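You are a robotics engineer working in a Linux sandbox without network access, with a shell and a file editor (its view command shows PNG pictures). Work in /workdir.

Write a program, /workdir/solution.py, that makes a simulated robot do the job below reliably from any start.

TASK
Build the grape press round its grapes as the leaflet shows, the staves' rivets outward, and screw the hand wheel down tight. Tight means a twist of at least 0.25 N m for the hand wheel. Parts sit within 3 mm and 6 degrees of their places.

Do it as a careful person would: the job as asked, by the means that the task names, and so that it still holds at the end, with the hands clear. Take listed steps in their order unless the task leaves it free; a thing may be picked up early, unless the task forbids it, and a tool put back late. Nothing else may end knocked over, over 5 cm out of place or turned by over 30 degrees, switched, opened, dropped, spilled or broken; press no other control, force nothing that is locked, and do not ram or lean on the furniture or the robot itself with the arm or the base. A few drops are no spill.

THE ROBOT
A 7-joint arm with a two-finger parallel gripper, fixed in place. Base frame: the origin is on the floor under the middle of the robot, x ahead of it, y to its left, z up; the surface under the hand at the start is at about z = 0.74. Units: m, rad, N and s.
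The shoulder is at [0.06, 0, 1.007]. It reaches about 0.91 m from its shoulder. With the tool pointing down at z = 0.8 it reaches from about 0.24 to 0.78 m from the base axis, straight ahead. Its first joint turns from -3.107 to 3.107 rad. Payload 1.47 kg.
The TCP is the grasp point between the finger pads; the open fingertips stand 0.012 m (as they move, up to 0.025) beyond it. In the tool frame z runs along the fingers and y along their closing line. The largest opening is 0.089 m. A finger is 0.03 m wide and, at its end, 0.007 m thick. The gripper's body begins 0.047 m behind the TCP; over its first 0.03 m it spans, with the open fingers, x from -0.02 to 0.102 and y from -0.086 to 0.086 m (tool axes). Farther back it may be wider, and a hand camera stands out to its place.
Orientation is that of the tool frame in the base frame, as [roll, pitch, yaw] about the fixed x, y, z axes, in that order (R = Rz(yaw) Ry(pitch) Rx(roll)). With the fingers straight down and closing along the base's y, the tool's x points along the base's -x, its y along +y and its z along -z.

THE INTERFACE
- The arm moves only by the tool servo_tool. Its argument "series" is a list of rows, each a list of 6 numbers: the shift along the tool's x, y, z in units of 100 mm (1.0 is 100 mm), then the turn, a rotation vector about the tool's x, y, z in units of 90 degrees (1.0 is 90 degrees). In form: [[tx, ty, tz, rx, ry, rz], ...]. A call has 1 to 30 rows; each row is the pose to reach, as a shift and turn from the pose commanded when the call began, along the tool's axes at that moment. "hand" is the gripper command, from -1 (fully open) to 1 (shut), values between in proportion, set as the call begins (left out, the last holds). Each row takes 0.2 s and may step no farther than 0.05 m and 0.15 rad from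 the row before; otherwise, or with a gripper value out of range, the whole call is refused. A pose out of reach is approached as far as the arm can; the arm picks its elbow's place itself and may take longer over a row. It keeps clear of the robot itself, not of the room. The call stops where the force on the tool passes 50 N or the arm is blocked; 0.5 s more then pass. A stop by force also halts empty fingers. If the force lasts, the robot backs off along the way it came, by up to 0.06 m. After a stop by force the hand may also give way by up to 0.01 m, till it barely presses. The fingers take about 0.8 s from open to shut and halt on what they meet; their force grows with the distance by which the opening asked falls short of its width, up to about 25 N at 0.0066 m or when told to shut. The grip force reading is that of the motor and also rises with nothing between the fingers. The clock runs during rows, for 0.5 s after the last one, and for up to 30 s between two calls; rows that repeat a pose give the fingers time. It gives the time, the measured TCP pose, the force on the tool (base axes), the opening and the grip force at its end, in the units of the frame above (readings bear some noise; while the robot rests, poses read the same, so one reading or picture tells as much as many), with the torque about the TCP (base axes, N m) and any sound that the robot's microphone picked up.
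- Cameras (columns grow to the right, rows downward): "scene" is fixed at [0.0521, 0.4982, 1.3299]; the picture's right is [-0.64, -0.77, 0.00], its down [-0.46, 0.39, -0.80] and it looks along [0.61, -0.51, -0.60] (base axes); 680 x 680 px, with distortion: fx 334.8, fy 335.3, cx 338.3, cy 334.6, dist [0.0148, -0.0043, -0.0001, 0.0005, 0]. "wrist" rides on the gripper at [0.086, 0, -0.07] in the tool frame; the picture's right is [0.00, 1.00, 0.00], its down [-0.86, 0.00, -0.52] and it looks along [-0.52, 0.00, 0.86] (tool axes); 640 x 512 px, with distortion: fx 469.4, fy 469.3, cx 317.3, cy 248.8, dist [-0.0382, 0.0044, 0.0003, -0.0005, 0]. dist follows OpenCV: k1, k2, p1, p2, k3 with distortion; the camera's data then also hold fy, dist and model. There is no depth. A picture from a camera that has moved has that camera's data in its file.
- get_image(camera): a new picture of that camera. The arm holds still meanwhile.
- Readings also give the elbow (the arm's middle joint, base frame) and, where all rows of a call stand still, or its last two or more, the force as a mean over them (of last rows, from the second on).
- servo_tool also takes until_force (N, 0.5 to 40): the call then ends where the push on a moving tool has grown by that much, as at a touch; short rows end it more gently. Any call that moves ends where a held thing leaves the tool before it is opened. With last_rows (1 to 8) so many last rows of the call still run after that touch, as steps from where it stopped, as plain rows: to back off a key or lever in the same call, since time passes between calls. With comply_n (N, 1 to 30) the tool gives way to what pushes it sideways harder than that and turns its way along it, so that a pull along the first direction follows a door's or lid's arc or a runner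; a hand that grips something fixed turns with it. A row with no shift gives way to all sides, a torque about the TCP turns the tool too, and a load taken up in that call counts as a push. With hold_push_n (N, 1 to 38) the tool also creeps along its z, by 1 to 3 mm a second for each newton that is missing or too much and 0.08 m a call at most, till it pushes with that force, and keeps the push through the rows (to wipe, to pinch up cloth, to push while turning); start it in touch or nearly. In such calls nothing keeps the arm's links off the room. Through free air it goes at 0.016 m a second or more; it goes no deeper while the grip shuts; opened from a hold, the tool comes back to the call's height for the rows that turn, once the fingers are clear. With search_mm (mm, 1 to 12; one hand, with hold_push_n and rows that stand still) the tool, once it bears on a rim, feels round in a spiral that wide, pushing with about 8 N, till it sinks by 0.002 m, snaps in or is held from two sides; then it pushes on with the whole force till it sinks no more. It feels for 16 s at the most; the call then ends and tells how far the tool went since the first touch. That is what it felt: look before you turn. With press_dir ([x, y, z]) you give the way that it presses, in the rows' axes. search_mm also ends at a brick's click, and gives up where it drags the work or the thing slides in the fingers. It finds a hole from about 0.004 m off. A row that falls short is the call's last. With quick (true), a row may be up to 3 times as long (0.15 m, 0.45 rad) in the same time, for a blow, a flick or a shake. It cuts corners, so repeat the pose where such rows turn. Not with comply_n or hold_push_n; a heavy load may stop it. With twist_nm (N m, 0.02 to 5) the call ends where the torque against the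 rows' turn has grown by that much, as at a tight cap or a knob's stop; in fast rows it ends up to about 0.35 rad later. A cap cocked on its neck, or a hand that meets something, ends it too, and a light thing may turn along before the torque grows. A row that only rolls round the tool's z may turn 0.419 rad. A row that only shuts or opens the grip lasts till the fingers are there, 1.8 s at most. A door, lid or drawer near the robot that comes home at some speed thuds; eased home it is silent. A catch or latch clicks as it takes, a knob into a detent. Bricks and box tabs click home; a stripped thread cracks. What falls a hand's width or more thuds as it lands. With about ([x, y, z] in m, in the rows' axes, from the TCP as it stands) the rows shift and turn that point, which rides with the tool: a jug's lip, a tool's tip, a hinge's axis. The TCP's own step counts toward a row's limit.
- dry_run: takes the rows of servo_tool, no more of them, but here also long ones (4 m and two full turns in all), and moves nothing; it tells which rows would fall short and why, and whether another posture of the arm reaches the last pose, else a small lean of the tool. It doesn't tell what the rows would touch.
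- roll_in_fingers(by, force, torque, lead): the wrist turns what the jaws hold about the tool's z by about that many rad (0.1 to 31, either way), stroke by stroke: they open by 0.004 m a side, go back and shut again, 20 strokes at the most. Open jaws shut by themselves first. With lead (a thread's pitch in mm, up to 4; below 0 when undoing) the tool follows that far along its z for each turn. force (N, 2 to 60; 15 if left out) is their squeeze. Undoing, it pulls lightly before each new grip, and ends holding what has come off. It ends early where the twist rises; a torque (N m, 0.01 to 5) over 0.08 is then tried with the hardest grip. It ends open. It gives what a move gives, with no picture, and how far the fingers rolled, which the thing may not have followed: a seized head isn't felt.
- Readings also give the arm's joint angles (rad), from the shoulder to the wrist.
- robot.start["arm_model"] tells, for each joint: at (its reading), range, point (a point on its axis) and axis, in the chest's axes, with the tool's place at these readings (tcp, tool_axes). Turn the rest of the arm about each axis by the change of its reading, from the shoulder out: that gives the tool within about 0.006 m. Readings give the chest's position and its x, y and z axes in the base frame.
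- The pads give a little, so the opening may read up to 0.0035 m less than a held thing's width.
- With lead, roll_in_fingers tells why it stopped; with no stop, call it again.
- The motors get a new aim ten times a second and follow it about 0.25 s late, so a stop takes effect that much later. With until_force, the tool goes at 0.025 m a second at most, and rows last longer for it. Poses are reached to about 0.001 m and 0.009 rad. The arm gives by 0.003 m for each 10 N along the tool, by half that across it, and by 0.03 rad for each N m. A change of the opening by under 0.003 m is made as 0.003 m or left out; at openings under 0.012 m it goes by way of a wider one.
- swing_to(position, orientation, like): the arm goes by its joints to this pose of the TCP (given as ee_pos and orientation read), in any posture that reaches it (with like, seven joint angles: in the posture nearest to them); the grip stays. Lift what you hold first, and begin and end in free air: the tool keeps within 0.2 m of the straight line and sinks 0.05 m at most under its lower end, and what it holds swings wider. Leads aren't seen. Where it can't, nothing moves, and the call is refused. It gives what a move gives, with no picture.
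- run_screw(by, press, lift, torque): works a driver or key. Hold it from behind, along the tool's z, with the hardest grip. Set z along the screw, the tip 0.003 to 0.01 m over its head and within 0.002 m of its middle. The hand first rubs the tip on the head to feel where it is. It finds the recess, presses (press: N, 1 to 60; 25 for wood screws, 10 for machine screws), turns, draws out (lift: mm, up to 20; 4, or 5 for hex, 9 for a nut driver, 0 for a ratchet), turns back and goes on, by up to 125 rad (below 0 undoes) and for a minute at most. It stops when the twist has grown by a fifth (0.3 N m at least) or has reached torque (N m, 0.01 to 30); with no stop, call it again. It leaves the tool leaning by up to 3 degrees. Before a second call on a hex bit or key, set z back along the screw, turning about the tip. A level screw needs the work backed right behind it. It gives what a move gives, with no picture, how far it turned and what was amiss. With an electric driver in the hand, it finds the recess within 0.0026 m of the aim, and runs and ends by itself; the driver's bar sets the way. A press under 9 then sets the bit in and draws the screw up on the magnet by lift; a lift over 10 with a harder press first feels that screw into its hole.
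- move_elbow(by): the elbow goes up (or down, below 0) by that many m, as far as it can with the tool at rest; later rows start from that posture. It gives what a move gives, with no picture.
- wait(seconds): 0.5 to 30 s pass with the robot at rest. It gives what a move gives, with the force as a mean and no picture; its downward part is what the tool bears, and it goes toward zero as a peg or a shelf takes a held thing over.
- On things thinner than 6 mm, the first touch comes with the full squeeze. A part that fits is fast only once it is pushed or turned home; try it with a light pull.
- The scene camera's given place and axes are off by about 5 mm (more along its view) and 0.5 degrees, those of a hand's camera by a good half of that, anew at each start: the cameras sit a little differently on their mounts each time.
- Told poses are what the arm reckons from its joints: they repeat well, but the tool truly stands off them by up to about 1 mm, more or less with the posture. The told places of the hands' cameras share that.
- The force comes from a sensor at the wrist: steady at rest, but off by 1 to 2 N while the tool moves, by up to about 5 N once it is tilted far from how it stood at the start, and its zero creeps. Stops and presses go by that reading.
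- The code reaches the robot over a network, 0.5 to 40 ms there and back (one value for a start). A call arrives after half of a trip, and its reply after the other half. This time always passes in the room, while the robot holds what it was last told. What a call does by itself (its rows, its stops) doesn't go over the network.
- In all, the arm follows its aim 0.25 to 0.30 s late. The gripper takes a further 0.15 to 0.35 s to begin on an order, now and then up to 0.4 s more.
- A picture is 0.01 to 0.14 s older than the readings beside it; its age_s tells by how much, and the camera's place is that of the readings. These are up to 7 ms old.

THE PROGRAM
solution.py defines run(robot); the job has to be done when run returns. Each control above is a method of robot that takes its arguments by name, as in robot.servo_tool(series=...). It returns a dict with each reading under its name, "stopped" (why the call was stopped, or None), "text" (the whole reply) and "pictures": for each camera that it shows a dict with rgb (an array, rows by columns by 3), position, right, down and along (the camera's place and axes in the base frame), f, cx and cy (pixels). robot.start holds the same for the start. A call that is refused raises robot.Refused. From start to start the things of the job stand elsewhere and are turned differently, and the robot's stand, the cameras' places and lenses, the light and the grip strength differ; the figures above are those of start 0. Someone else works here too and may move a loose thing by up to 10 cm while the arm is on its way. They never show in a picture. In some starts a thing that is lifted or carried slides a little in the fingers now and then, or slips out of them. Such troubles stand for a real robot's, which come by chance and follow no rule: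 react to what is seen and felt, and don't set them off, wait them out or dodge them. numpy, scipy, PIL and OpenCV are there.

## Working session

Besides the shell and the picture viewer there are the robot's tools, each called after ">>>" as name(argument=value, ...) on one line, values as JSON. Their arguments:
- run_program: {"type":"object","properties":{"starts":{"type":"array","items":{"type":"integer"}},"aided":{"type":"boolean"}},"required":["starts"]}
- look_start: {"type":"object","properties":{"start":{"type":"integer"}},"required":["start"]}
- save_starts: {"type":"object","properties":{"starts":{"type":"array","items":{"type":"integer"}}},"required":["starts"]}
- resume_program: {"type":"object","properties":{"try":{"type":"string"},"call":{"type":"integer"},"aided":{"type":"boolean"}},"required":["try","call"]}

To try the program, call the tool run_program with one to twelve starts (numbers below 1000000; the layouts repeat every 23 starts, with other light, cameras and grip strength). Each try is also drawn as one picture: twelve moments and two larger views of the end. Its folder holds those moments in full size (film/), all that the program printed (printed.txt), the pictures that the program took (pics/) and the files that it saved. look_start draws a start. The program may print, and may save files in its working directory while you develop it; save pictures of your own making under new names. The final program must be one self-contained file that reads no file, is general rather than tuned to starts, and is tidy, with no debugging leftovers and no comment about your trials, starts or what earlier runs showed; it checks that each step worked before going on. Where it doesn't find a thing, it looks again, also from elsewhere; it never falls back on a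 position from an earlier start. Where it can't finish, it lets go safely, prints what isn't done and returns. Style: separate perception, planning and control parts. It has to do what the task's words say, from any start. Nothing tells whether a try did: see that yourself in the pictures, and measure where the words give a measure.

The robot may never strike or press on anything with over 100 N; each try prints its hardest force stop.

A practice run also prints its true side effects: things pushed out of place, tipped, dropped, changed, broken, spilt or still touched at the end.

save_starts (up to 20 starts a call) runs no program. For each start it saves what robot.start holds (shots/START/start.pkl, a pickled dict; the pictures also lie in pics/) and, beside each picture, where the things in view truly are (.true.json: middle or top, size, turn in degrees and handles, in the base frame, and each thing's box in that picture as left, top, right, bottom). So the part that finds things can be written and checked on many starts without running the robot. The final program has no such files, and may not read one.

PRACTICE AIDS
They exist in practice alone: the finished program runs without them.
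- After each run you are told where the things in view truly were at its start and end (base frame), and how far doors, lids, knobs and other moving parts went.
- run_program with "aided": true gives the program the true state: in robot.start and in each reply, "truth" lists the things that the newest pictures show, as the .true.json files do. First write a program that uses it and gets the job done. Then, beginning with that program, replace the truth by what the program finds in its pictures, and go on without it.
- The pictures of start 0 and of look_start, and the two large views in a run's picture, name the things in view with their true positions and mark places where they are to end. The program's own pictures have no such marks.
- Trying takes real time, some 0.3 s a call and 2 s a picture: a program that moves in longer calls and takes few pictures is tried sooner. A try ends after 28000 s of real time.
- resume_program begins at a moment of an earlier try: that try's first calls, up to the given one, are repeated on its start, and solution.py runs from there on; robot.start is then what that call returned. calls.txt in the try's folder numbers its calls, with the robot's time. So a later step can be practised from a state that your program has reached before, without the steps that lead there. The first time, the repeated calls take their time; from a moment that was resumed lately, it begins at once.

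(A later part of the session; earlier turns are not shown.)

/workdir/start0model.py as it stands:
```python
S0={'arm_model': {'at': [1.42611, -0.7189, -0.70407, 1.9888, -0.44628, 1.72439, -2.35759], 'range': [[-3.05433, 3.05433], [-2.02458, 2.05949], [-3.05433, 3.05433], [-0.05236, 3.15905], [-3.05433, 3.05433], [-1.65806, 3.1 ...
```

```bash
cd /workdir && cat src/f_*.py src/g_*.py src/h_*.py
```

```text
# ======================================================================================
# Control: the arm
# ======================================================================================

class Setback(Exception):
    """A step didn't work; it may be tried again."""


class Slipped(Setback):
    """The part has left the fingers."""


class Arm:
    """Motions of the tool. `aim` is the commanded pose, kept in step with the readings."""

    def __init__(self, robot):
        self.robot = robot
        self.reading = robot.start
        self.aim = self.pose
        self.holding = False

    @property
    def pose(self):
        axes = Rotation.from_euler("xyz", self.reading["orientation"]).as_matrix()
        return Pose(self.reading["ee_pos"], axes)

    @property
    def opening(self):
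        return self.reading["grip_width"]

    @property
    def force(self):
        return np.array(self.reading.get("mean force", self.reading["force"]))

    def call(self, control, **arguments):
        """Runs one control and returns why it stopped, or None."""
        try:
            self.reading = getattr(self.robot, control)(**arguments)
        except self.robot.Refused as refusal:
            raise Setback(f"{control} was refused: {refusal}") from None
        stop, self.aim = self.reading["stopped"], self.pose
        if self.holding and ("left the tool" in (stop or "") or self.opening < 2 * MM):
            self.holding = False
            raise Slipped("the part left the fingers")
        return stop

    def follow(self, poses, opening=None, **options):
        """Runs through the poses and returns why it stopped early, or None."""
        if opening is not None:
            options["hand"] = float(np.clip(1 - 2 * opening / FULL_OPENING, -1, 1))
        poses = list(poses)
        while poses:
            origin, rows = self.aim.inverse(), []
            while poses and len(rows) < 30:
                step = origin * poses[0]
                swing = turn_vector(step.R)
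                if rows and np.linalg.norm(swing) > 2.8:
                    break
                rows.append(np.r_[step.p * 10, swing / (np.pi / 2)].tolist())
                target = poses.pop(0)
            stop = self.call("servo_tool", series=rows, **options)
            if not stop and np.linalg.norm(self.pose.p - target.p) > 8 * MM:
                stop = "the pose wasn't reached"
            if stop:
                return stop
            self.aim = between(target, self.pose, min(1.0, 0.25 + np.linalg.norm(rows[-1]) / 1.5))
        return None

    def travel(self, poses, opening=None):
        """Runs through free air and comes to rest."""
        stop = self.follow(poses + poses[-1:], opening)
        if stop:
            raise Setback(stop)

    @property
    def stride(self):
        return (28 if self.holding else 46) * MM

    def move(self, goal, opening=None):
        self.travel(straight(self.aim, goal, self.stride, self.holding), opening)

    def sweep(self, goal, opening=None):
        self.travel(arc(self.aim, goal, self.stride, self.holding), opening)

    def touch(self, goal, force, detour=lambda pose: pose):
        """Moves until the force has grown that much; tells whether it did."""
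        way = [detour(pose) for pose in straight(self.aim, goal, 4.5 * MM)]
        return self.follow(way, until_force=force) is not None

    def set_fingers(self, opening):
        self.holding = False
        self.follow([self.aim] * 3, opening)

    def swing(self, goal, joints):
        self.call("swing_to", position=goal.p.tolist(), like=joints.tolist(),
                  orientation=Rotation.from_matrix(goal.R).as_euler("xyz").tolist())

    def raise_elbow(self):
        if abs(self.reading["joint angles"][2]) > 0.6:
            self.call("move_elbow", by=0.2)

    def picture(self):
        return self.robot.get_image(camera="wrist")["pictures"]["wrist"]


# ======================================================================================
# Control: looking about
# ======================================================================================

class Scout:
    """Takes the camera round and keeps the room's list of things up to date."""

    FOUND = 0.5               # silhouette score from which a part counts as seen
    RACK_FOUND = 0.3
    PRESENT = 0.55            # share of a part that has to show its colour
    ALL_ROUND = ((0, 0.5), (1.6, 0), (2.4, 0.2), (0, 0.12), (-1.6, 0), (-2.4, 0.2))   # roll, pitch

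    def __init__(self, arm, planner):
        self.arm, self.planner, self.room = arm, planner, planner.room
        self.white, self.mount = None, Pose()

    def shot(self):
        return self.arm.picture(), self.arm.pose, self.arm.opening

    def develop(self, shots):
        return [View(picture, self.white, self.mount, tool, opening)
                for picture, tool, opening in shots]

    def look(self):
        return self.develop([self.shot()])[0]

    def go(self, goal, opening, grip=None):
        """Travels clear of all things, with the fingers at that opening or holding the grip."""
        widest = max(opening, self.arm.opening)
        points, ignored = gripper_points(round(widest / MM)), []
        if grip:
            points, ignored = np.vstack([points, grip.load()]), [grip.thing]
        corners = goal and self.planner.route(self.arm.pose, goal, points, ignored)
        if not corners:
            raise Setback("there is no clear path")
        first, last = corners
        if np.linalg.norm(first.p - self.arm.pose.p) > MM:
            self.arm.move(first)
        self.arm.sweep(last, None if grip else opening)
        if last is not goal:
            self.arm.move(goal)

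    def shot_of(self, target, distance, roll=0.0, pitch=0.5):
        self.go(self.planner.viewpoint(target, distance, roll, pitch), FULL_OPENING)
        return self.shot()

    def sweep_table(self, spread=0.8):
        """Pictures of the whole table, from high above it."""
        angles = np.linspace(-spread, spread, 9) * (-1 if self.arm.pose.p[1] > 0 else 1)
        poses = [Pose(SHOULDER + heading(angle) * 0.53 + UP * (TABLE + 0.43),
                      tool_axes(angle, 0.4 if k % 2 else 0.8)) for k, angle in enumerate(angles)]
        self.arm.swing(poses[0], self.planner.kinematics.solve(poses[0]))
        shots = []
        for pose in poses:
            self.arm.sweep(pose, FULL_OPENING)
            shots.append(self.shot())
        return shots

    # ---- the first survey

    def survey(self):
        shots = self.sweep_table()
        self.white = table_colour([picture for picture, _, _ in shots])
        if not self.find_furniture(self.develop(shots)):
            shots += self.sweep_table(1.1)
            if not self.find_furniture(self.develop(shots)):
                raise Setback("the press and its two racks weren't found")
        shots += self.calibrate_on_press(shots)
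        views = self.develop(shots)
        for rack in self.room.loose(RACK):
            self.orient_rack(rack, views)
        for step in STEPS[1:]:
            self.find_parts(step.kind, len(step.places), views)
        self.room.mark_table()

    def find_furniture(self, views):
        room = self.room
        room.things = []
        for score, pose in Finder(views, []).anywhere(PRESS)[:1]:
            if score > self.FOUND:
                room.press = room.add(PRESS, pose)
        for score, pose in Finder(views, room.things).anywhere(PRINTS, np.linspace(-1, 1, 21))[:1]:
            if score > self.RACK_FOUND:
                room.add(LEAFLET, pose)
        for score, pose in Finder(views, room.things).anywhere(stocked_rack(RACK_SLOTS))[:2]:
            if score > self.RACK_FOUND:
                rack = room.add(RACK, pose)
                for slot in RACK_SLOTS:
                    room.add(STAVE, pose * slot, rack=rack, slot=slot)
        return room.press in room.things and len(room.loose(RACK)) == 2

    def calibrate_on_press(self, earlier):
        """Looks at the press from all round, for its pose and for the camera's true seat."""
        press, others = self.room.press, self.room.without(self.room.press)
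        shots = [self.shot_of(press.pose(UP * 60 * MM), 0.35, *angle) for angle in self.ALL_ROUND]
        press.pose, self.mount, fit = calibrate(self.develop(earlier + shots), press, others)
        if fit < 0.6:
            raise Setback("the press couldn't be measured")
        views = self.develop(shots)
        press.pose = max((press.pose * Pose(R=socket.R) for socket in SOCKETS),
                         key=lambda pose: spout_and_feet_seen(views, pose))
        return shots

    def orient_rack(self, rack, views):
        """Finds out which way the rivets face, looking from the rack's ends if need be."""
        others = self.room.without(rack, *self.room.staves_in(rack))
        outward = np.sign((rack.pose.p - self.room.press.pose.p) @ rack.pose.R[:, 0])
        ends = [rack.pose((side * outward * 70 * MM, 0, 0)) for side in (1, -1)]
        while True:
            ways = [refine(views, Thing(stocked_rack(RACK_SLOTS), rack.pose * Pose.flat(0, 0, 0, yaw)),
                           others)[0] for yaw in (0, np.pi)]
            rivets = [rivets_seen(views, [Thing(STAVE, way * slot) for slot in RACK_SLOTS], others)
                      for way in ways]
            if (max(rivets) > 0.02 and min(rivets) < 0.01) or not ends:
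                return self.set_rack(rack, ways[int(np.argmax(rivets))])
            views = views + self.develop([self.shot_of(ends.pop(0) + UP * 60 * MM, 0.3)])

    def set_rack(self, rack, pose):
        rack.pose = pose
        for stave in self.room.staves_in(rack):
            stave.pose = pose * stave.slot

    def find_parts(self, kind, count, views):
        """Adds up to so many parts of the kind that the views show."""
        for score, pose in Finder(views, self.room.things).anywhere(kind)[:count]:
            if score > self.FOUND:
                self.room.add(kind, refine(views, Thing(kind, pose), self.room.things)[0])

    # ---- looking again

    def relocate(self, thing, views, reach, swing):
        """Measures the thing anew if it is within reach of where it was; tells whether it is."""
        group, sought, least = [thing], thing, self.FOUND
        if thing.rack:
            staves = self.room.staves_in(thing.rack)
            group, least = staves + [thing.rack], self.RACK_FOUND
            sought = Thing(stocked_rack(tuple(stave.slot for stave in staves)), thing.rack.pose)
        others = self.room.without(*group)
        finder = Finder(views, others)
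        swing = min(swing, np.pi / (2 if thing.rack else sought.kind.folds))
        score, pose = finder.near(sought.kind, sought.pose, reach, np.arange(-swing, swing + 0.01, 0.1))
        if reach > 20 * MM:
            score, pose = finder.near(sought.kind, pose, 15 * MM, np.linspace(-0.15, 0.15, 7))
        if score < least:
            return False
        pose, _ = refine(views, Thing(sought.kind, pose), others, reaches=(10, 6, 4, 2, 2))
        if thing.rack:
            self.set_rack(thing.rack, pose)
        else:
            thing.pose = pose
        return True

    def views_round(self, spot, angles=ALL_ROUND, distance=0.35):
        return self.develop([self.shot_of(spot, distance, *angle) for angle in angles])

    def confirm(self, thing):
        """Takes a picture from here, and tells whether the thing is about where it was."""
        views, others = [self.look()], self.room.without(thing)
        if thing.rack or self.room.on_table(thing):
            if not self.relocate(thing, views, 10 * MM, 0.1):
                return False
        return colour_seen(views, thing, others) > self.PRESENT

    def find_moved(self, thing):
        """Looks for a thing that has been pushed about on the table; tells whether it is found."""
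        views = self.views_round(thing.middle, self.ALL_ROUND[:2], 0.42)
        return (self.relocate(thing, views, 0.13, np.pi)
                and colour_seen(views, thing, self.room.without(thing)) > self.PRESENT)

    def find_fallen(self, thing, spot):
        """Looks all round the spot for a thing that may lie anyhow; tells whether it is found."""
        others = self.room.without(thing)
        for _ in range(2):
            views = self.views_round(spot)
            carving = Carving(views, others, thing.kind, spot, 0.17, 3 * MM)
            pose, fit = carving.best_pose()
            found = Thing(thing.kind, pose)
            if fit > 0.25 and colour_seen(views, found, others) > self.PRESENT:
                thing.pose, thing.rack = pose, None
                return True
            spot, _ = carving.brightest()
        return False

    def search_table(self, kind):
        """Looks over the whole table for one more part of the kind."""
        self.go(self.planner.viewpoint(self.room.press.middle, 0.42), FULL_OPENING)
        views = self.develop(self.sweep_table())
        self.find_parts(kind, 1, views)
        if not self.room.loose(kind):
            spot, _ = Carving(views, self.room.things, kind, (0.55, 0), 0.65, 8 * MM).brightest()
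            thing = Thing(kind, Pose(spot))
            if not self.find_fallen(thing, spot):
                raise Setback(f"no {kind.name} was found")
            self.room.things.append(thing)

    def press_seen(self, view, held):
        """Follows the press if it has been nudged; tells whether it is about where it was."""
        press = self.room.press
        pose, fit = refine([view], press, self.room.without(press, held) + [held],
                           (3 * MM, 3 * MM, 0, 0, 0, 0.02), (10, 6, 4, 2, 2))
        if fit > 0.45 and not near(pose, press.pose, 1.5 * MM, 0.02):
            self.room.move_press(pose)
        return fit > 0.45

    def seat_seen(self, thing):
        """Whether a part that was just let go sits in its place; else its pose is measured."""
        others, goal = self.room.without(thing), thing.pose
        views = [self.look()]
        for more in (self.ALL_ROUND[1:5:3], ()):
            pose, fit = refine(views, thing, others, (3 * MM, 3 * MM, 0, 0, 0, 0.05), (14, 10, 6, 4, 2, 2))
            coloured = colour_seen(views, thing, others) > self.PRESENT
            true = near(Pose(pose(thing.shape.middle), pose.R), Pose(thing.middle, goal.R), 2.2 * MM, 0.07)
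            if coloured and (thing.kind is STAVE or (fit > 0.3 and true)):
                return True
            views += self.views_round(thing.middle, more, 0.27)
        if coloured and fit > 0.3:
            thing.pose = pose
        else:
            self.find_fallen(thing, thing.middle)
        return False


# ======================================================================================
# Control: the job
# ======================================================================================

class Builder:
    TOUCH = 5.0               # N
    TIGHT = 0.4               # N m
    PROBES = ((0, 0), (0, 2), (0, -2), (2, 0), (-2, 0))       # mm along the part's x and y

    def __init__(self, robot):
        self.arm, self.room = Arm(robot), Room()
        self.planner = Planner(Kinematics(robot.start), self.room)
        self.scout = Scout(self.arm, self.planner)
        self.grip = None      # on the part that is being handled

    def build(self):
        """Works through the leaflet until it is done, or nothing more comes of trying."""
        self.scout.survey()
        fruitless, best = 0, 0
        while self.room.open_steps() and fruitless < 10:
            step = self.room.open_steps()[0]
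            try:
                self.advance(step)
            except Setback as setback:
                print(f"{step.kind.name}: {setback}")
                self.recover()
            placed = sum(thing.place is not None for thing in self.room.things)
            fruitless, best = 0 if placed > best else fruitless + 1, max(best, placed)

    def advance(self, step):
        """Moves one part to its place, or to a spot from where it can go there."""
        self.grip = None
        if not self.room.loose(step.kind):
            self.scout.search_table(step.kind)
        move = self.approach(step)
        if move.slides and move.place is None:
            return self.drag(move)
        self.pinch(move.grip)
        if move.slides:
            self.arm.touch(move.tool, 15.0)
        else:
            self.lift(move.grip)
            if move.place is None:
                return self.set_aside(move)
            self.set_in(move, step)
        if step.kind is WHEEL:
            self.screw_down()
        self.let_go(move)
        if not self.scout.seat_seen(move.grip.thing):
            raise Setback("it doesn't sit in its place yet")
        move.grip.thing.place = move.place

    def recover(self):
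        """Frees the hand, and finds the part again."""
        grip = self.grip
        if grip is None:
            return
        grip.thing.failed_holds.append(grip.hold)
        try:
            if self.arm.holding:
                spots = self.planner.free_spots(grip.thing)
                for move in islice(self.planner.moves_aside(grip, spots), 1):
                    return self.set_aside(move)
        except Setback as setback:
            print(f"{grip.thing.kind.name}: {setback}")
        thing, spot = grip.thing, (self.arm.pose * grip.hold.inverse())(grip.thing.shape.middle)
        try:
            self.let_go_here()
            if thing.rack or self.room.on_table(thing):
                if self.scout.find_moved(thing):
                    return
            self.room.things.remove(thing)
            if self.scout.find_fallen(thing, np.array([*spot[:2], TABLE + 40 * MM])):
                self.room.things.append(thing)
        except Setback as setback:
            print(f"{thing.kind.name}: {setback}")

    def let_go_here(self):
        """Lowers what the fingers may hold until it rests, opens them and rises."""
        if self.arm.holding:
            self.arm.touch(Pose((*self.arm.pose.p[:2], TABLE), self.arm.pose.R), self.TOUCH)
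        self.arm.set_fingers(min(self.arm.opening + 8 * MM, FULL_OPENING))
        self.arm.follow(straight(self.arm.pose, self.arm.pose.raised(60 * MM), 20 * MM))

    # ---- taking a part

    def choose(self, step):
        """The next move: strays first, then the parts nearest to the robot."""
        for thing in sorted(self.room.loose(step.kind), key=lambda part: (
                part.rack is not None, np.linalg.norm((part.middle - SHOULDER)[:2]))):
            move = self.planner.next_move(thing, step)
            if move:
                return move
        raise Setback("no grip was found")

    def approach(self, step):
        """Hovers over a part until a fresh picture bears out the plan; returns the move."""
        move, seen = self.choose(step), False
        for _ in range(5):
            grip, thing = move.grip, move.grip.thing
            hover = self.planner.hover(grip.tool, gripper_points(round(grip.opening / MM)), 70 * MM)
            if seen and hover and near(hover, self.arm.pose, 12 * MM, 0.3):
                return move
            self.scout.go(hover, grip.opening)
            seen = self.scout.confirm(thing)
            if not (seen or self.scout.find_moved(thing) or self.scout.find_fallen(thing, thing.middle)):
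                self.room.things.remove(thing)
                raise Setback("it is gone")
            move = self.planner.next_move(thing, step) or self.choose(step)
        raise Setback("it doesn't lie still")

    def pinch(self, grip):
        arm, thing, self.grip = self.arm, grip.thing, grip
        above = grip.tool.raised(thing.pose(thing.shape.corners)[:, 2].max() + 8 * MM
                                 - grip.tool(gripper_points(round(grip.opening / MM)))[:, 2].min())
        arm.move(above, grip.opening)
        if arm.touch(grip.tool, self.TOUCH) and arm.pose.p[2] > grip.tool.p[2] + 1.5 * MM:
            raise Setback("the fingers met something on their way down")
        arm.set_fingers(0.0)
        if abs(arm.opening - grip.width) > 3.5 * MM:
            raise Setback(f"the fingers closed to {arm.opening / MM:.0f} mm")
        grip.hold = grip.hold * grip.tool.inverse() * arm.pose

    def drag(self, move):
        arm, self.grip = self.arm, move.grip
        arm.move(move.grip.tool.raised(10 * MM), 0.0)
        arm.touch(move.grip.tool.raised(-5 * MM), self.TOUCH)
        way = straight(arm.aim, arm.aim.shifted(move.tool.p - move.grip.tool.p), 6 * MM)
        arm.follow([arm.aim] * 4 + way, hold_push_n=8.0, press_dir=(-UP @ arm.aim.R).tolist())
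        self.rise(move)

    def lift(self, grip):
        """Raises the part a little, and puts it back if it doesn't come along as it should."""
        arm, thing = self.arm, grip.thing
        arm.holding, start, width = True, arm.aim, arm.opening
        rack, thing.rack, thing.pose = thing.rack, None, thing.pose.raised(20 * MM)
        if np.any(grip.escape):
            arm.move(arm.pose.raised(2 * MM))
            arm.move(arm.pose.shifted(grip.escape))
        caught = arm.touch(arm.pose.raised(22 * MM), 15.0)
        if caught or abs(arm.opening - width) > 1.2 * MM:
            arm.touch(start, self.TOUCH)
            arm.holding, thing.rack, thing.pose = False, rack, thing.pose.raised(-20 * MM)
            raise Setback("it is caught" if caught else "it slid in the fingers")

    # ---- setting it down

    def carry(self, move, least):
        """Takes the part to over its goal, and sees how it sits in the fingers."""
        grip = move.grip
        points = np.vstack([grip.load(), gripper_points(round(grip.width / MM))])
        self.scout.go(self.planner.hover(move.tool, points, least, [grip.thing]), grip.width, grip)
        view = self.scout.look()
        grip.hold, _ = hold_seen(view, grip.thing.kind, grip.hold, grip.width)
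        grip.thing.pose = view.tool * grip.hold.inverse()
        return view

    def lower(self, move, step=None, probe=(0, 0)):
        """Lines the part up and lowers it till it touches; returns how far over its goal that is."""
        def lead_in(pose):
            over_entry = (pose.p[2] - move.tool.p[2] - step.entry) / MM
            return pose.shifted(move.goal.R @ X * step.lead_in
                                * np.interp(over_entry, (-25, -8, 8, 25), (0, 1, 1, 0)))

        goal = move.tool.shifted(move.goal.R @ (*probe, 0) * MM).raised(0 if move.drop else -6 * MM)
        self.arm.move(Pose((*goal.p[:2], max(self.arm.aim.p[2], goal.p[2])), goal.R))
        touched = self.arm.touch(goal, self.TOUCH, *([lead_in] if step else []))
        if not (touched or move.drop):
            raise Setback("it found nothing to rest on")
        return self.arm.pose.p[2] - move.tool.p[2]

    def let_go(self, move):
        self.arm.set_fingers(max(move.grip.release, self.arm.opening))
        self.rise(move)

    def rise(self, move):
        move.grip.thing.pose, self.grip = move.goal, None
        self.arm.move(self.planner.lifted(self.arm.pose, self.arm.pose.p[2] + 90 * MM))

    def set_aside(self, move):
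        self.carry(move, 30 * MM)
        self.lower(move)
        self.let_go(move)

    def set_in(self, move, step):
        """Lowers the part into its place; where it bears on a rim, tries again a little aside."""
        thing = move.grip.thing
        for probe in self.PROBES:
            local = self.room.press.pose.inverse() * move.goal
            view = self.carry(move, max(step.entry - move.drop, 0) + 12 * MM)
            if not self.scout.press_seen(view, thing):
                raise Setback("the press isn't where it was")
            move.goal = self.room.press.pose * local
            if not self.planner.can_set(move, step.drop + 4 * MM, 2.3 * MM if step.tipped else MM):
                raise Setback("it sits askew in the fingers")
            left = self.lower(move, step, probe)
            if left < 2.5 * MM or (step.kind is WHEEL and left < step.entry + 1 * MM):
                return
            if step.kind is STAVE and left < step.entry - move.drop - 1 * MM:
                self.arm.set_fingers(move.grip.release)
                self.arm.touch(move.tool, self.TOUCH)
                return
            self.arm.move(self.arm.pose.raised(10 * MM))
        raise Setback("it doesn't go in")

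    def screw_down(self):
        """Spins the wheel down its thread, then feels that it takes the twist."""
        arm = self.arm
        for _ in range(6):
            arm.holding = False
            arm.call("roll_in_fingers", by=12.6, lead=2, torque=self.TIGHT, force=20)
            if arm.reading["fingers rolled"] < 12:
                break
        wide = arm.opening
        arm.set_fingers(0.0)
        for twist in (0.3, 0.4, 0.5):
            arm.follow([arm.aim * Pose.flat(0, 0, 0, 0.015 * k) for k in range(1, 30)], twist_nm=twist)
        arm.set_fingers(wide)


def run(robot):
    builder = Builder(robot)
    try:
        builder.build()
    except Setback as setback:
        print(setback)
    missing = [step.kind.name for step in builder.room.open_steps()]
    print(f"Not done: {', '.join(missing)}." if missing else "The press is built and tight.")
```

```bash
cd /workdir && cat dbg.py off.py t_plan.py lg.sh ed.py inhand.py t8.py fallen.py
```

```text
# ---------------------------------------------------------------- DEBUG TAIL
import pickle as _pk, json as _js, time as _tm
_log=open('log.txt','w',buffering=1); _S={'n':0,'t':0,'views':[],'room':None,'truth':None}
_print=print
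def L(*a): _print(f"[{_S['n']} t{_S['t']:.0f}]",*a,file=_log)
def print(*a):
    L('PRINT',*a);_S['p']=_S.get('p',0)+1
    if _S['p']<5 or 'Not done' in str(a[0]) or 'is built' in str(a[0]): _print(f"[{_S['n']}]",*[str(x)[:110] for x in a])
def F(p): return f'({p.p[0]*1e3:.1f},{p.p[1]*1e3:.1f},{(p.p[2]-TABLE)*1e3:.1f},{np.degrees(p.yaw):.1f},t{np.degrees(p.tilt):.1f})'
def D(a,b,c=np.zeros(3)): return f'd{((a(c)-b(c))*1e3).round(1).tolist()}r{np.degrees(turn_vector(a.R@b.R.T)).round(1).tolist()}'
_call=Arm.call
def _c(self,control,**k):
    _S['n']+=1
    try: return _call(self,control,**k)
    finally:
        r=self.reading;_S['t']=r['time']
        L(' ',control,len(k.get('series',[])),{a:(round(b,2) if isinstance(b,float) else b) for a,b in k.items() if a not in('series','position','like','orientation')},F(self.pose),'w%.1f'%(r['grip_width']*1e3),'F',r['force'],r['ft_torque'],'J3 %.1f'%r['joint angles'][2],r['stopped'] or '')
Arm.call=_c
def _pic(self):
    _S['n']+=1;r=self.robot.get_image(camera='wrist');_S['truth']=r.get('truth')
    room=_S['room'];_S['views'].append(dict(n=_S['n'],tool=(self.pose.p,self.pose.R),opening=self.opening,truth=r.get('truth'),white=_S['scout'].white,mount=(_S['scout'].mount.p,_S['scout'].mount.R),things=[(t.kind.name,t.pose.p,t.pose.R,t.place is not None) for t in room.things]))
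    _pk.dump(_S['views'],open('views.pkl','wb'));L('  picture');return r['pictures']['wrist']
Arm.picture=_pic
def _wrap(o,name,after):
    f=getattr(o,name) if not isinstance(o,dict) else o[name]
    def g(*a,**k):
        t=_tm.process_time();r=f(*a,**k);s=after(r,*a,**k)
        if s: L(name,s,f'{_tm.process_time()-t:.1f}s')
        return r
    o.__setitem__(name,g) if isinstance(o,dict) else setattr(o,name,g)
def _init(r,self,arm,pl): _S['room']=pl.room;_S['scout']=self
_wrap(Scout,'__init__',_init)
_wrap(Finder,'near',lambda r,s,k,g,reach,sw: len(s.views)<3 and f'{k.name} {r[0]:.2f} {D(r[1],g)}')
_wrap(Finder,'anywhere',lambda r,s,k,*a: f'{k.name} '+' '.join(f'{x:.2f}{F(p)}' for x,p in r[:3]))
_wrap(globals(),'refine',lambda r,v,t,*a,**k: len(v)!=6 and f'{t.kind.name} {F(r[0])} fit {r[1]:.2f} {D(r[0],t.pose,t.shape.middle)}')
def _hs(r,v,k,h,w):
    _S['views'][-1]['hold']=(k.name,h.p,h.R,w,r[0].p,r[0].R);_pk.dump(_S['views'],open('views.pkl','wb'))
    return f'{k.name} fit {r[1]:.2f} origin {D(r[0].inverse(),h.inverse())} at pads {D(r[0].inverse(),h.inverse(),h(UP*0.014))}'
_wrap(globals(),'hold_seen',_hs)
_wrap(globals(),'calibrate',lambda r,*a: f'{F(r[0])} {(r[1].p*1e3).round(1)} {(turn_vector(r[1].R)*1e3).round(1)} {r[2]:.2f}')
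_wrap(globals(),'rivets_seen',lambda r,*a: f'{r:.2f}')
_wrap(Planner,'next_move',lambda r,s,t,*a: f'{t.kind.name} '+('NONE' if r is None else f'from {F(t.pose)} lean {lean_of(r.grip.tool):.2f} roll {roll_of(r.grip.tool):.1f} open {r.grip.opening*1e3:.0f} esc {np.round(r.grip.escape,3)} to {F(r.goal)} drop {r.drop*1e3:.0f} {"ASIDE" if r.place is None else ""}{"SLIDE" if r.slides else ""}'))
_wrap(Builder,'lower',lambda r,*a: f'left {r*1e3:.1f}')
_wrap(globals(),'colour_seen',lambda r,v,t,o: r<0.85 and f'{t.kind.name} {r:.2f}')
_wrap(Carving,'best_pose',lambda r,s: f'{s.kind.name} {F(r[0])} fit {r[1]:.2f}')
from data import *
import time,pickle
for f in ('a_geometry','b_parts','c_perception','d_kinematics','e_planning'): exec(compile(open(f'/workdir/src/{f}.py').read(),f,'exec'))
def mkview(p,white,mount=Pose(),opening=0.0887):
    told=Pose(p['position'],turn(turn_vector(np.column_stack([p['right'],p['down'],p['along']]))))
    return View(p,white,mount,told*Pose(CAMERA_MOUNT.p,turn(turn_vector(CAMERA_MOUNT.R))).inverse(),opening)
def draw(view,things,zoom=1,mask=False):
    im=np.ascontiguousarray(np.clip(view.rgb*150,0,255).astype(np.uint8))
    if zoom!=1: im=cv2.resize(im,None,fx=zoom,fy=zoom,interpolation=cv2.INTER_CUBIC)
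    for t in things:
        if len(t.shape.edges):
            P=t.pose(t.shape.edges[:,0]);P=P[view.shows(P,things)]
        else: P=t.pose(t.shape.corners)
        for u in (view.project(P)+.5)*zoom-.5: cv2.circle(im,tuple(np.clip(u,-9,9999).round().astype(int).tolist()),1 if zoom>1 or not len(t.shape.edges) else 0,(0,255,0),-1)
    return im
def fmt(p): return f'({p.p[0]*1000:.1f},{p.p[1]*1000:.1f},{(p.p[2]-TABLE)*1000:.1f},{np.degrees(p.yaw):.1f})'
KINDS={k.name:k for k in list(globals().values()) if isinstance(k,Kind)};FULL_RACK=KINDS['full rack']=Kind('full rack',rack_shape(RACK_SLOTS),1,colours=['dark wood','oak'])
def world(s):
    white,mp,mR,K=pickle.load(open(f'/workdir/v/world{s}.pkl','rb'))
    return white,Pose(mp,mR),[Thing(KINDS[n],Pose(p,R)) for n,p,R in K]
from off import *
import sys
exec(compile(open('/workdir/src/e_planning.py').read(),'e_planning','exec'))
from start0model import S0
kin=Kinematics(S0)
def room_of(s):
    white,m,known=world(s);room=Room()
    for k in known:
        if k.kind.name=='full rack':
            r=room.add(RACK,k.pose)
            for sl in RACK_SLOTS: room.add(STAVE,k.pose*sl,rack=r,slot=sl)
        else: room.things.append(k)
    room.press=room.things[0];room.mark_table();return room
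if __name__=='__main__':
  for s in map(int,sys.argv[1:]):
    room=room_of(s);pl=Planner(kin,room);t0=time.time();out=f'{s}:';at=Pose((.5,0,1.1),tool_axes(0))
    for step in STEPS:
        places=list(step.places);out+=' '+step.kind.name[:5]
        while places:
            th=min(room.loose(step.kind),key=lambda t:np.linalg.norm((t.middle-SHOULDER)[:2]));t=time.time()
            mv=pl.next_move(th,step)
            if mv is None: out+=' FAIL';break
            g=mv.grip;tag=''
            if lean_of(g.tool)>0.01: tag+=f'p{lean_of(g.tool):.2f}'
            if g.opening-g.width>0.019: tag+='skew'
            if np.any(g.escape): tag+=f'esc{np.linalg.norm(g.escape)*1e3:.0f}'
            if mv.drop: tag+=f'd{mv.drop*1e3:.0f}'
            if mv.place is None: tag+='ASIDE'
            pts=gripper_points(round(g.opening/MM));h=pl.hover(g.tool,pts,0.06)
            if h is None or pl.route(at,h,pts) is None: tag+='NOROUTE1'
            pts=np.vstack([g.load(),gripper_points(round(g.width/MM))]);h=pl.hover(mv.tool,pts,0.02,[th])
            if h is None or pl.route(g.tool.shifted(g.escape).raised(.04),h,pts,[th]) is None: tag+='NOROUTE2'
            at=h or at;th.pose=mv.goal;th.rack=None
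            if mv.place is not None: places.remove(mv.place);th.place=mv.place
            if time.time()-t>5: tag+=f'({time.time()-t:.0f}s)'
            out+=' '+tag if tag else '.'
    print(out,f'{time.time()-t0:.0f}s',flush=True)
#!/bin/bash
# lg.sh RUN FROM TO
awk -v a=$2 -v b=$3 '{n=substr($1,2)+0; if(n>=a&&n<=b) print}' runs/*$1/log.txt | grep -v '  picture' | cut -c1-200 | sed "s/ t[0-9]*\]/]/; s/servo_tool/s/; s/ \[[-0-9., ]*\] J3 [-0-9.]*//; s/stopped in row \([0-9]*\): the force on the tool changed.*/touch\1/; s/, /,/g; s/ [0-9.]*s$//; s/'until_force': /uf/; s/'hand': /h/; s/origin.*at pads//; s/esc \[0. 0. 0.\]//; s/  */ /g"
def sub(f,a,b):
    f=[x for x in __import__('glob').glob(f'/workdir/src/{f}*')+[f]][0]
    s=open(f).read(); assert s.count(a)==1,(f,s.count(a),a); open(f,'w').write(s.replace(a,b))
def cut(f,a,b,new=''):
    f=[x for x in __import__('glob').glob(f'/workdir/src/{f}*')+[f]][0]
    s=open(f).read(); i=s.index(a); j=s.index(b,i) if b else len(s); open(f,'w').write(s[:i]+new+s[j:])
from off import *
import sys
def views_of(d):
    V=pickle.load(open(d+'/views.pkl','rb'))
    fs=sorted(glob.glob(d+'/pics/*wrist.png'))
    ns=[int(os.path.basename(f).split('_')[0]) for f in fs]
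    assert len(ns)>=len(V),(len(ns),len(V))
    ns=ns[-len(V):]
    for v,n in zip(V,ns): v['file']=n
    white=V[-1]['white'];mount=Pose(*V[-1]['mount'])
    def mk(v): return View(load(d,v['file']),white,mount,Pose(*v['tool']),v['opening'])
    return V,mk
if __name__=='__main__':
    d=sys.argv[1];V,mk=views_of(d);ims=[]
    H=[v for v in V if 'hold' in v]
    for k in map(int,sys.argv[2:]):
        v=H[k];view=mk(v);name,hp,hR,w,rp,rR=v['hold']
        im=draw(view,[Thing(KINDS[name],view.tool*Pose(rp,rR).inverse())],2)
        ims.append(im[240:840,440:840])
    save('a',grid(ims,len(ims)))
from fallen import *
ims=[];sel=sys.argv[2:]
for i,(d,n,kind,p,fit,vs,mk) in enumerate(cases('runs/'+sys.argv[1]+'*')):
    if sel and f'{d[-2:]}:{n}' not in sel: continue
    xyz=np.array([float(x) for x in p.split(',')[:3]])*MM+UP*TABLE
    views=[mk(v) for v in vs];things=[Thing(KINDS[a],Pose(b,c)) for a,b,c,_ in vs[-1]['things']]
    A=sum(np.eye(3)-np.outer(v.camera.R[:,2],v.camera.R[:,2]) for v in views);spot=np.linalg.solve(A,sum((np.eye(3)-np.outer(v.camera.R[:,2],v.camera.R[:,2]))@v.camera.p for v in views))
    things=[t for t in things if t.kind is not kind or t.kind is STAVE and np.linalg.norm(t.middle-spot)>.012]
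    t0=time.time();pose,f=Carving(views,things,kind,spot,.17,3*MM).best_pose();m=pose(kind.shape.middle)
    T=truths(vs,kind);t=min(T,key=lambda t:np.linalg.norm(t['centre']-m)) if T else None
    print(d[-2:],n,fmt(pose),f'tilt {np.degrees(np.arccos(pose.R[2,2])):.0f} x{pose.R[2,0]:.1f} fit {f:.2f}',t and (((m-t['centre'])*1e3).round().tolist(),t['tilt']),f'{time.time()-t0:.0f}s')
    v=max(views,key=lambda v:v.shows(pose(kind.shape.core),things).mean()*np.linalg.norm(np.cross(unit(m-v.camera.p),pose.R[:,2]))*(1.2-abs(unit(m-v.camera.p)@pose.R[:,0])*.5))
    u=(v.project(m[None])[0]*2).astype(int);im=np.pad(draw(v,[Thing(kind,pose)],2),((180,180),(180,180),(0,0)));u=np.clip(u,0,[1280,1024])
    im=im[u[1]:u[1]+360,u[0]:u[0]+360].copy();cv2.putText(im,f'{d[-2:]}:{n}',(4,20),0,.6,(255,255,0),2);ims.append(im)
save('a',grid(ims,min(len(ims),6)))
from inhand import *
import re
def cases(pat):
    for d in sorted(glob.glob(pat)):
        V=None
        for l in open(d+'/log.txt'):
            m=re.match(r'\[(\d+) t\d+\] best_pose (.*) \((.*)\) fit ([\d.]+)',l)
            if not m: continue
            if V is None: V,mk=views_of(d)
            k=max(i for i,v in enumerate(V) if v['n']<=int(m[1]))
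            yield d,int(m[1]),KINDS[m[2]],m[3],float(m[4]),V[k-5:k+1],mk
def truths(vs,kind):
    T={}
    for v in vs:
        for t in v['truth'] or []:
            if 'centre' in t and np.abs(np.sort(t['size'])-np.sort(kind.shape.half_size*2)).max()<.014: T[tuple(t['centre'])]=t
    return list(T.values())
if __name__=='__main__':
  for d,n,kind,p,fit,vs,mk in cases('runs/'+sys.argv[1]+'*'):
    xyz=np.array([float(x) for x in p.split(',')[:3]])*MM+UP*TABLE
    T=truths(vs,kind);t=min(T,key=lambda t:abs(np.linalg.norm(np.array(t['centre'])-xyz)-kind.shape.middle[2])+np.linalg.norm(np.array(t['centre'])-xyz)*.3) if T else None
    print(d[-2:],n,p,fit,t and (t['centre'],t['yaw'],t['tilt']))
```

```bash
cd /workdir && time OMP_NUM_THREADS=1 timeout 500 python3 t_plan.py 25 26 27 28 29 30 31 32 33 34 35 36 > /tmp/p1.txt 2>&1 & cd /workdir && time OMP_NUM_THREADS=1 timeout 500 python3 t_plan.py 37 38 39 40 41 42 43 44 45 46 47 > /tmp/p2.txt 2>&1; wait; cat /tmp/p1.txt /tmp/p2.txt
```

```text
25: stave............ hoop d30 half .. dark  p0.12d10 p0.12d10 cross p0.24 washe. hand . 10s
26: stave............ hoop d30 half  p0.12 p0.12 dark  p0.12d10 p0.12d10 cross p0.12 washe. hand . 8s
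27: stave............ hoop d30 half .. dark  p0.12d10 p0.12d10 cross. washe. hand  p0.12ASIDE. 5s
28: stave......... p0.12 p0.12 p0.38d11 hoop d30 half  p0.12. dark  p0.12d10 p0.12d10 cross p0.66ASIDE. washe. hand . 9s
29: stave............ hoop d30 half . p0.12 dark  p0.12d10 p0.12d10 cross. washe. hand . 4s
30: stave............ hoop d30 half . p0.12 dark  p0.12d10 p0.12d10 cross. washe. hand . 4s
31: stave........... p0.12 hoop d30 half .. dark  p0.12d10 p0.12d10 cross. washe. hand . 5s
32: stave............ hoop d30 half  p0.12. dark  p0.12d10 p0.66skewASIDE p0.12d10 cross. washe. hand  p0.80ASIDE p0.38ASIDE. 11s
33: stave............ hoop d30 half  p0.12. dark  p0.12d10 p0.12d10 cross. washe. hand . 5s
34: stave............ hoop d30 half . p0.52 dark  p0.12d10 p0.12d10 cross. washe p0.24 hand  p0.24ASIDE. 5s
35: stave............ hoop d30 half .. dark  p0.12d10 p0.12d10 cross. washe. hand . 3s
36: stave............ hoop d30 half  p0.12esc24. dark  p0.12d10 p0.12d10 cross. washe. hand . 4s
37: stave............ hoop d30 half  esc24. dark  p0.12d10 p0.12d10 cross. washe. hand  p0.24ASIDE. 12s
38: stave............ hoop d30 half .. dark  p0.12d10 p0.12d10 cross. washe. hand . 5s
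39: stave............ hoop d30 half  p0.12. dark  p0.12d10 p0.24skewASIDE p0.12d10 cross. washe. hand . 7s
40: stave............ hoop d30 half .. dark  p0.12d10 p0.12d10 cross. washe. hand . 5s
41: stave............ hoop d30 half .. dark  p0.12d10 p0.12d10 cross. washe. hand . 5s
42: stave............ hoop d30 half . p0.12 dark  p0.12d10 p0.12d10 cross. washe. hand  p0.12ASIDE. 5s
43: stave............ hoop d30 half  p0.12esc12. dark  p0.12d10 p0.12d10 cross. washe. hand  p0.24ASIDE. 5s
44: stave.......... p0.12 p0.12 hoop d30 half  p0.12 p0.12 dark  p0.12d10 p0.52skewASIDE p0.12d10 cross p0.52skew washe. hand  p0.12ASIDE. 12s
45: stave............ hoop d30 half .. dark  p0.12d10 p0.12d10 cross. washe p0.24 hand  p0.24ASIDE. 5s
46: stave............ hoop d30 half . p0.12 dark  p0.12d10 p0.12d10 cross. washe. hand  p0.52ASIDE. 5s
47: stave........... p0.12 hoop d30 half .. dark  p0.12d10 p0.12d10 cross. washe p0.12 hand  p0.66ASIDE. 5s
real	1m12.506s
user	0m49.771s
sys	0m0.160s

real	1m14.272s
user	0m53.418s
sys	0m0.140s
```

```bash
cd /workdir && ls runs | tail -30; cat runs/019_start52/printed.txt | head -40; ls runs/019_start52
```

```text
016_start38
016_start39
016_start40
016_start41
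016_start42
016_start43
016_start44
016_start45
016_start46
016_start47
017_start48
018_start49
018_start50
018_start51
019_start52
019_start53
019_start54
019_start56
019_start57
019_start58
019_start59
019_start60
020_start55
020_start61
020_start62
020_start63
020_start64
020_start65
020_start66
020_start67
[312] dark block: the fingers closed to 0 mm
[384] The press is built.
calls.txt
film
film.png
log.txt
pics
printed.txt
solution.py
views.pkl
```

```bash
cd /workdir && tail -22 runs/019_start52/log.txt | cut -c1-260; tail -12 runs/019_start57/log.txt | cut -c1-260; tail -8 runs/019_start52/calls.txt | cut -c1-300; cat x_wheel.py; grep -n "def screw_down" -A28 runs/019_start52/solution.py
```

```text
[369 t643] near hand wheel 0.87 d[0.0, -1.5, 0.0]r[0.0, 0.0, 0.0] 0.0s
[369 t643] refine hand wheel (418.9,551.9,0.0,9.1,t0.0) fit 0.79 d[-0.6, 0.1, -0.0]r[0.0, -0.0, 0.3] 0.0s
[369 t643] next_move hand wheel from (418.9,551.9,0.0,9.1,t0.0) lean 0.00 roll 0.3 open 70 esc [0. 0. 0.] to (449.3,150.8,182.5,0.1,t0.0) drop 0  0.1s
[370 t644]   servo_tool 2 {'hand': -0.58} (418.6,552.2,50.6,39.2,t0.4) w70.4 F [-0.6, -0.4, 0.2] [0.07, -0.08, -0.02] J3 0.4 
[371 t646]   servo_tool 6 {'until_force': 6.0} (418.6,551.5,24.7,39.2,t0.1) w70.4 F [-0.4, 0.2, 0.0] [-0.03, -0.05, -0.01] J3 0.4 
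[372 t648]   servo_tool 3 {'hand': 1.0} (419.3,552.1,25.0,39.2,t0.1) w52.0 F [-0.8, -0.1, 0.3] [0.02, -0.13, -0.02] J3 0.4 
[373 t650]   servo_tool 5 {'until_force': 15.0} (419.6,552.2,47.2,39.2,t0.1) w52.0 F [-0.4, -0.3, -1.7] [0.05, -0.06, -0.02] J3 0.4 
[374 t653]   servo_tool 12 {} (419.6,552.8,235.6,39.3,t0.2) w52.0 F [-0.6, -0.5, -1.8] [0.07, -0.09, -0.02] J3 0.5 
[375 t659]   servo_tool 27 {} (448.9,150.4,234.7,30.3,t0.1) w52.0 F [-0.3, -0.1, -1.5] [0.01, -0.03, -0.02] J3 0.3 
[376 t659]   picture
[376 t659] hold_seen hand wheel fit 0.79 origin d[0.5, -0.3, 0.2]r[0.0, 0.1, 0.0] at pads d[0.4, -0.3, 0.2]r[0.0, 0.1, 0.0] 0.0s
[377 t660]   servo_tool 2 {} (449.0,150.6,234.7,30.3,t0.1) w52.0 F [-0.4, -0.1, -1.4] [0.02, -0.05, -0.02] J3 0.3 
[378 t661]   servo_tool 7 {'until_force': 6.0} (449.8,150.6,220.9,30.3,t0.1) w52.0 F [-0.4, -0.2, -1.3] [0.02, -0.06, -0.02] J3 0.3 stopped in row 5: the force on the tool changed by as much as was asked; the commanded pose now lies on the row's line, as far a
[378 t661] height_over_goal 13.2 0.0s
[379 t713]   roll_in_fingers 0 {'by': 12.6, 'lead': 2, 'torque': 0.4, 'force': 20} (449.6,150.6,216.9,27.3,t0.5) w65.3 F [0.1, -0.4, 0.7] [0.06, 0.01, -0.02] J3 0.2 
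[380 t767]   roll_in_fingers 0 {'by': 12.6, 'lead': 2, 'torque': 0.4, 'force': 20} (449.6,150.8,212.8,25.1,t0.8) w65.3 F [-0.4, -0.4, 0.5] [0.06, -0.06, -0.02] J3 0.2 
[381 t821]   roll_in_fingers 0 {'by': 12.6, 'lead': 2, 'torque': 0.4, 'force': 20} (450.3,150.4,209.9,23.5,t0.6) w65.3 F [-0.1, -0.7, 0.8] [0.11, -0.02, -0.02] J3 0.2 
[382 t847]   roll_in_fingers 0 {'by': 12.6, 'lead': 2, 'torque': 0.4, 'force': 20} (449.4,150.7,209.7,64.5,t0.7) w65.6 F [0.2, -0.6, 0.7] [0.11, 0.04, -0.02] J3 0.1 the twist at the wrist rose to the torque asked for
[383 t848]   servo_tool 3 {} (449.2,151.2,299.8,64.5,t0.7) w65.6 F [0.0, -0.9, 0.6] [0.14, -0.01, -0.02] J3 0.1 
[384 t848]   picture
[384 t848] refine hand wheel (448.7,150.4,181.9,-8.8,t0.8) fit 0.70 d[-0.7, -0.4, -0.6]r[-0.0, -0.8, -8.9] 0.0s
[384 t848] PRINT The press is built.
[375 t650] hold_seen hand wheel fit 0.72 origin d[0.2, 0.2, 0.6]r[-0.2, 0.6, 0.0] at pads d[0.0, 0.1, 0.6]r[-0.2, 0.6, 0.0] 0.0s
[376 t651]   servo_tool 2 {} (600.7,100.0,235.5,30.0,t0.6) w52.0 F [0.0, 0.2, -3.3] [-0.03, 0.01, 0.02] J3 0.3 
[377 t653]   servo_tool 7 {'until_force': 6.0} (600.7,99.5,220.7,30.0,t0.6) w52.0 F [0.0, 0.4, -2.9] [-0.06, -0.01, 0.0] J3 0.2 stopped in row 6: the force on the tool changed by as much as was asked; the commanded pose now lies on the row's line, as far along
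[377 t653] height_over_goal 11.9 0.0s
[378 t705]   roll_in_fingers 0 {'by': 12.6, 'lead': 2, 'torque': 0.4, 'force': 20} (600.4,99.3,217.0,27.5,t1.3) w65.2 F [-0.2, 0.1, -1.6] [-0.01, -0.04, 0.02] J3 0.2 
[379 t759]   roll_in_fingers 0 {'by': 12.6, 'lead': 2, 'torque': 0.4, 'force': 20} (600.3,99.3,214.0,25.3,t1.5) w65.2 F [-0.3, 0.0, -1.5] [0.0, -0.04, 0.01] J3 0.1 
[380 t812]   roll_in_fingers 0 {'by': 12.6, 'lead': 2, 'torque': 0.4, 'force': 20} (600.3,99.4,209.8,22.7,t1.2) w65.2 F [-0.3, 0.0, -1.8] [0.0, -0.03, 0.02] J3 0.1 
[381 t837]   roll_in_fingers 0 {'by': 12.6, 'lead': 2, 'torque': 0.4, 'force': 20} (600.3,99.3,208.9,52.5,t1.2) w65.6 F [-0.1, -0.1, -1.9] [0.01, -0.01, 0.02] J3 0.2 the twist at the wrist rose to the torque asked for
[382 t838]   servo_tool 3 {} (600.3,99.1,299.5,52.5,t1.1) w65.6 F [-0.2, -0.1, -2.0] [0.01, -0.02, 0.02] J3 0.2 
[383 t838]   picture
[383 t838] refine hand wheel (600.2,99.9,182.6,59.0,t0.2) fit 0.41 d[-0.1, 0.3, 0.1]r[0.1, -0.2, -1.0] 0.0s
[383 t838] PRINT The press is built.
377 659.8 s servo_tool
378 661.4 s servo_tool
379 712.9 s roll_in_fingers
380 767.0 s roll_in_fingers
381 821.2 s roll_in_fingers
382 847.3 s roll_in_fingers
383 848.4 s servo_tool
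384 848.4 s get_image

def run(robot):
    b=Builder(robot);b.scout.survey()
    for k in range(3):
        try: b.advance(STEPS[-1]) if k<2 else None
        except Setback as e: print(e); b.recover()
1645:    def screw_down(self, move):
1646-        for _ in range(6):
1647-            stop = self.arm.call("roll_in_fingers", by=12.6, lead=2, torque=0.4, force=20)
1648-            self.arm.holding = False
1649-            if self.arm.reading["fingers rolled"] < 12:
1650-                break
1651-        move.grip.thing.pose = move.goal
1652-        self.arm.move(self.arm.pose.raised(90 * MM))
1653-
1654-
1655-def run(robot):
1656-    try:
1657-        Builder(robot).build()
1658-        print("The press is built.")
1659-    except Setback as setback:
1660-        print(f"Not done: {setback}")
1661-
1662-
1663-# ---------------------------------------------------------------- DEBUG TAIL
1664-import pickle as _pk, json as _js, time as _tm
1665-_log=open('log.txt','w',buffering=1); _S={'n':0,'t':0,'views':[],'room':None,'truth':None}
1666-_print=print
1667-def L(*a): _print(f"[{_S['n']} t{_S['t']:.0f}]",*a,file=_log)
1668-def print(*a): L('PRINT',*a); _print(f"[{_S['n']}]",*[str(x)[:150] for x in a])
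1669-def F(p): return f'({p.p[0]*1e3:.1f},{p.p[1]*1e3:.1f},{(p.p[2]-TABLE)*1e3:.1f},{np.degrees(p.yaw):.1f},t{np.degrees(p.tilt):.1f})'
1670-def D(a,b,c=np.zeros(3)): return f'd{((a(c)-b(c))*1e3).round(1).tolist()}r{np.degrees(turn_vector(a.R@b.R.T)).round(1).tolist()}'
1671-_call=Arm.call
1672-def _c(self,control,**k):
1673-    _S['n']+=1
```

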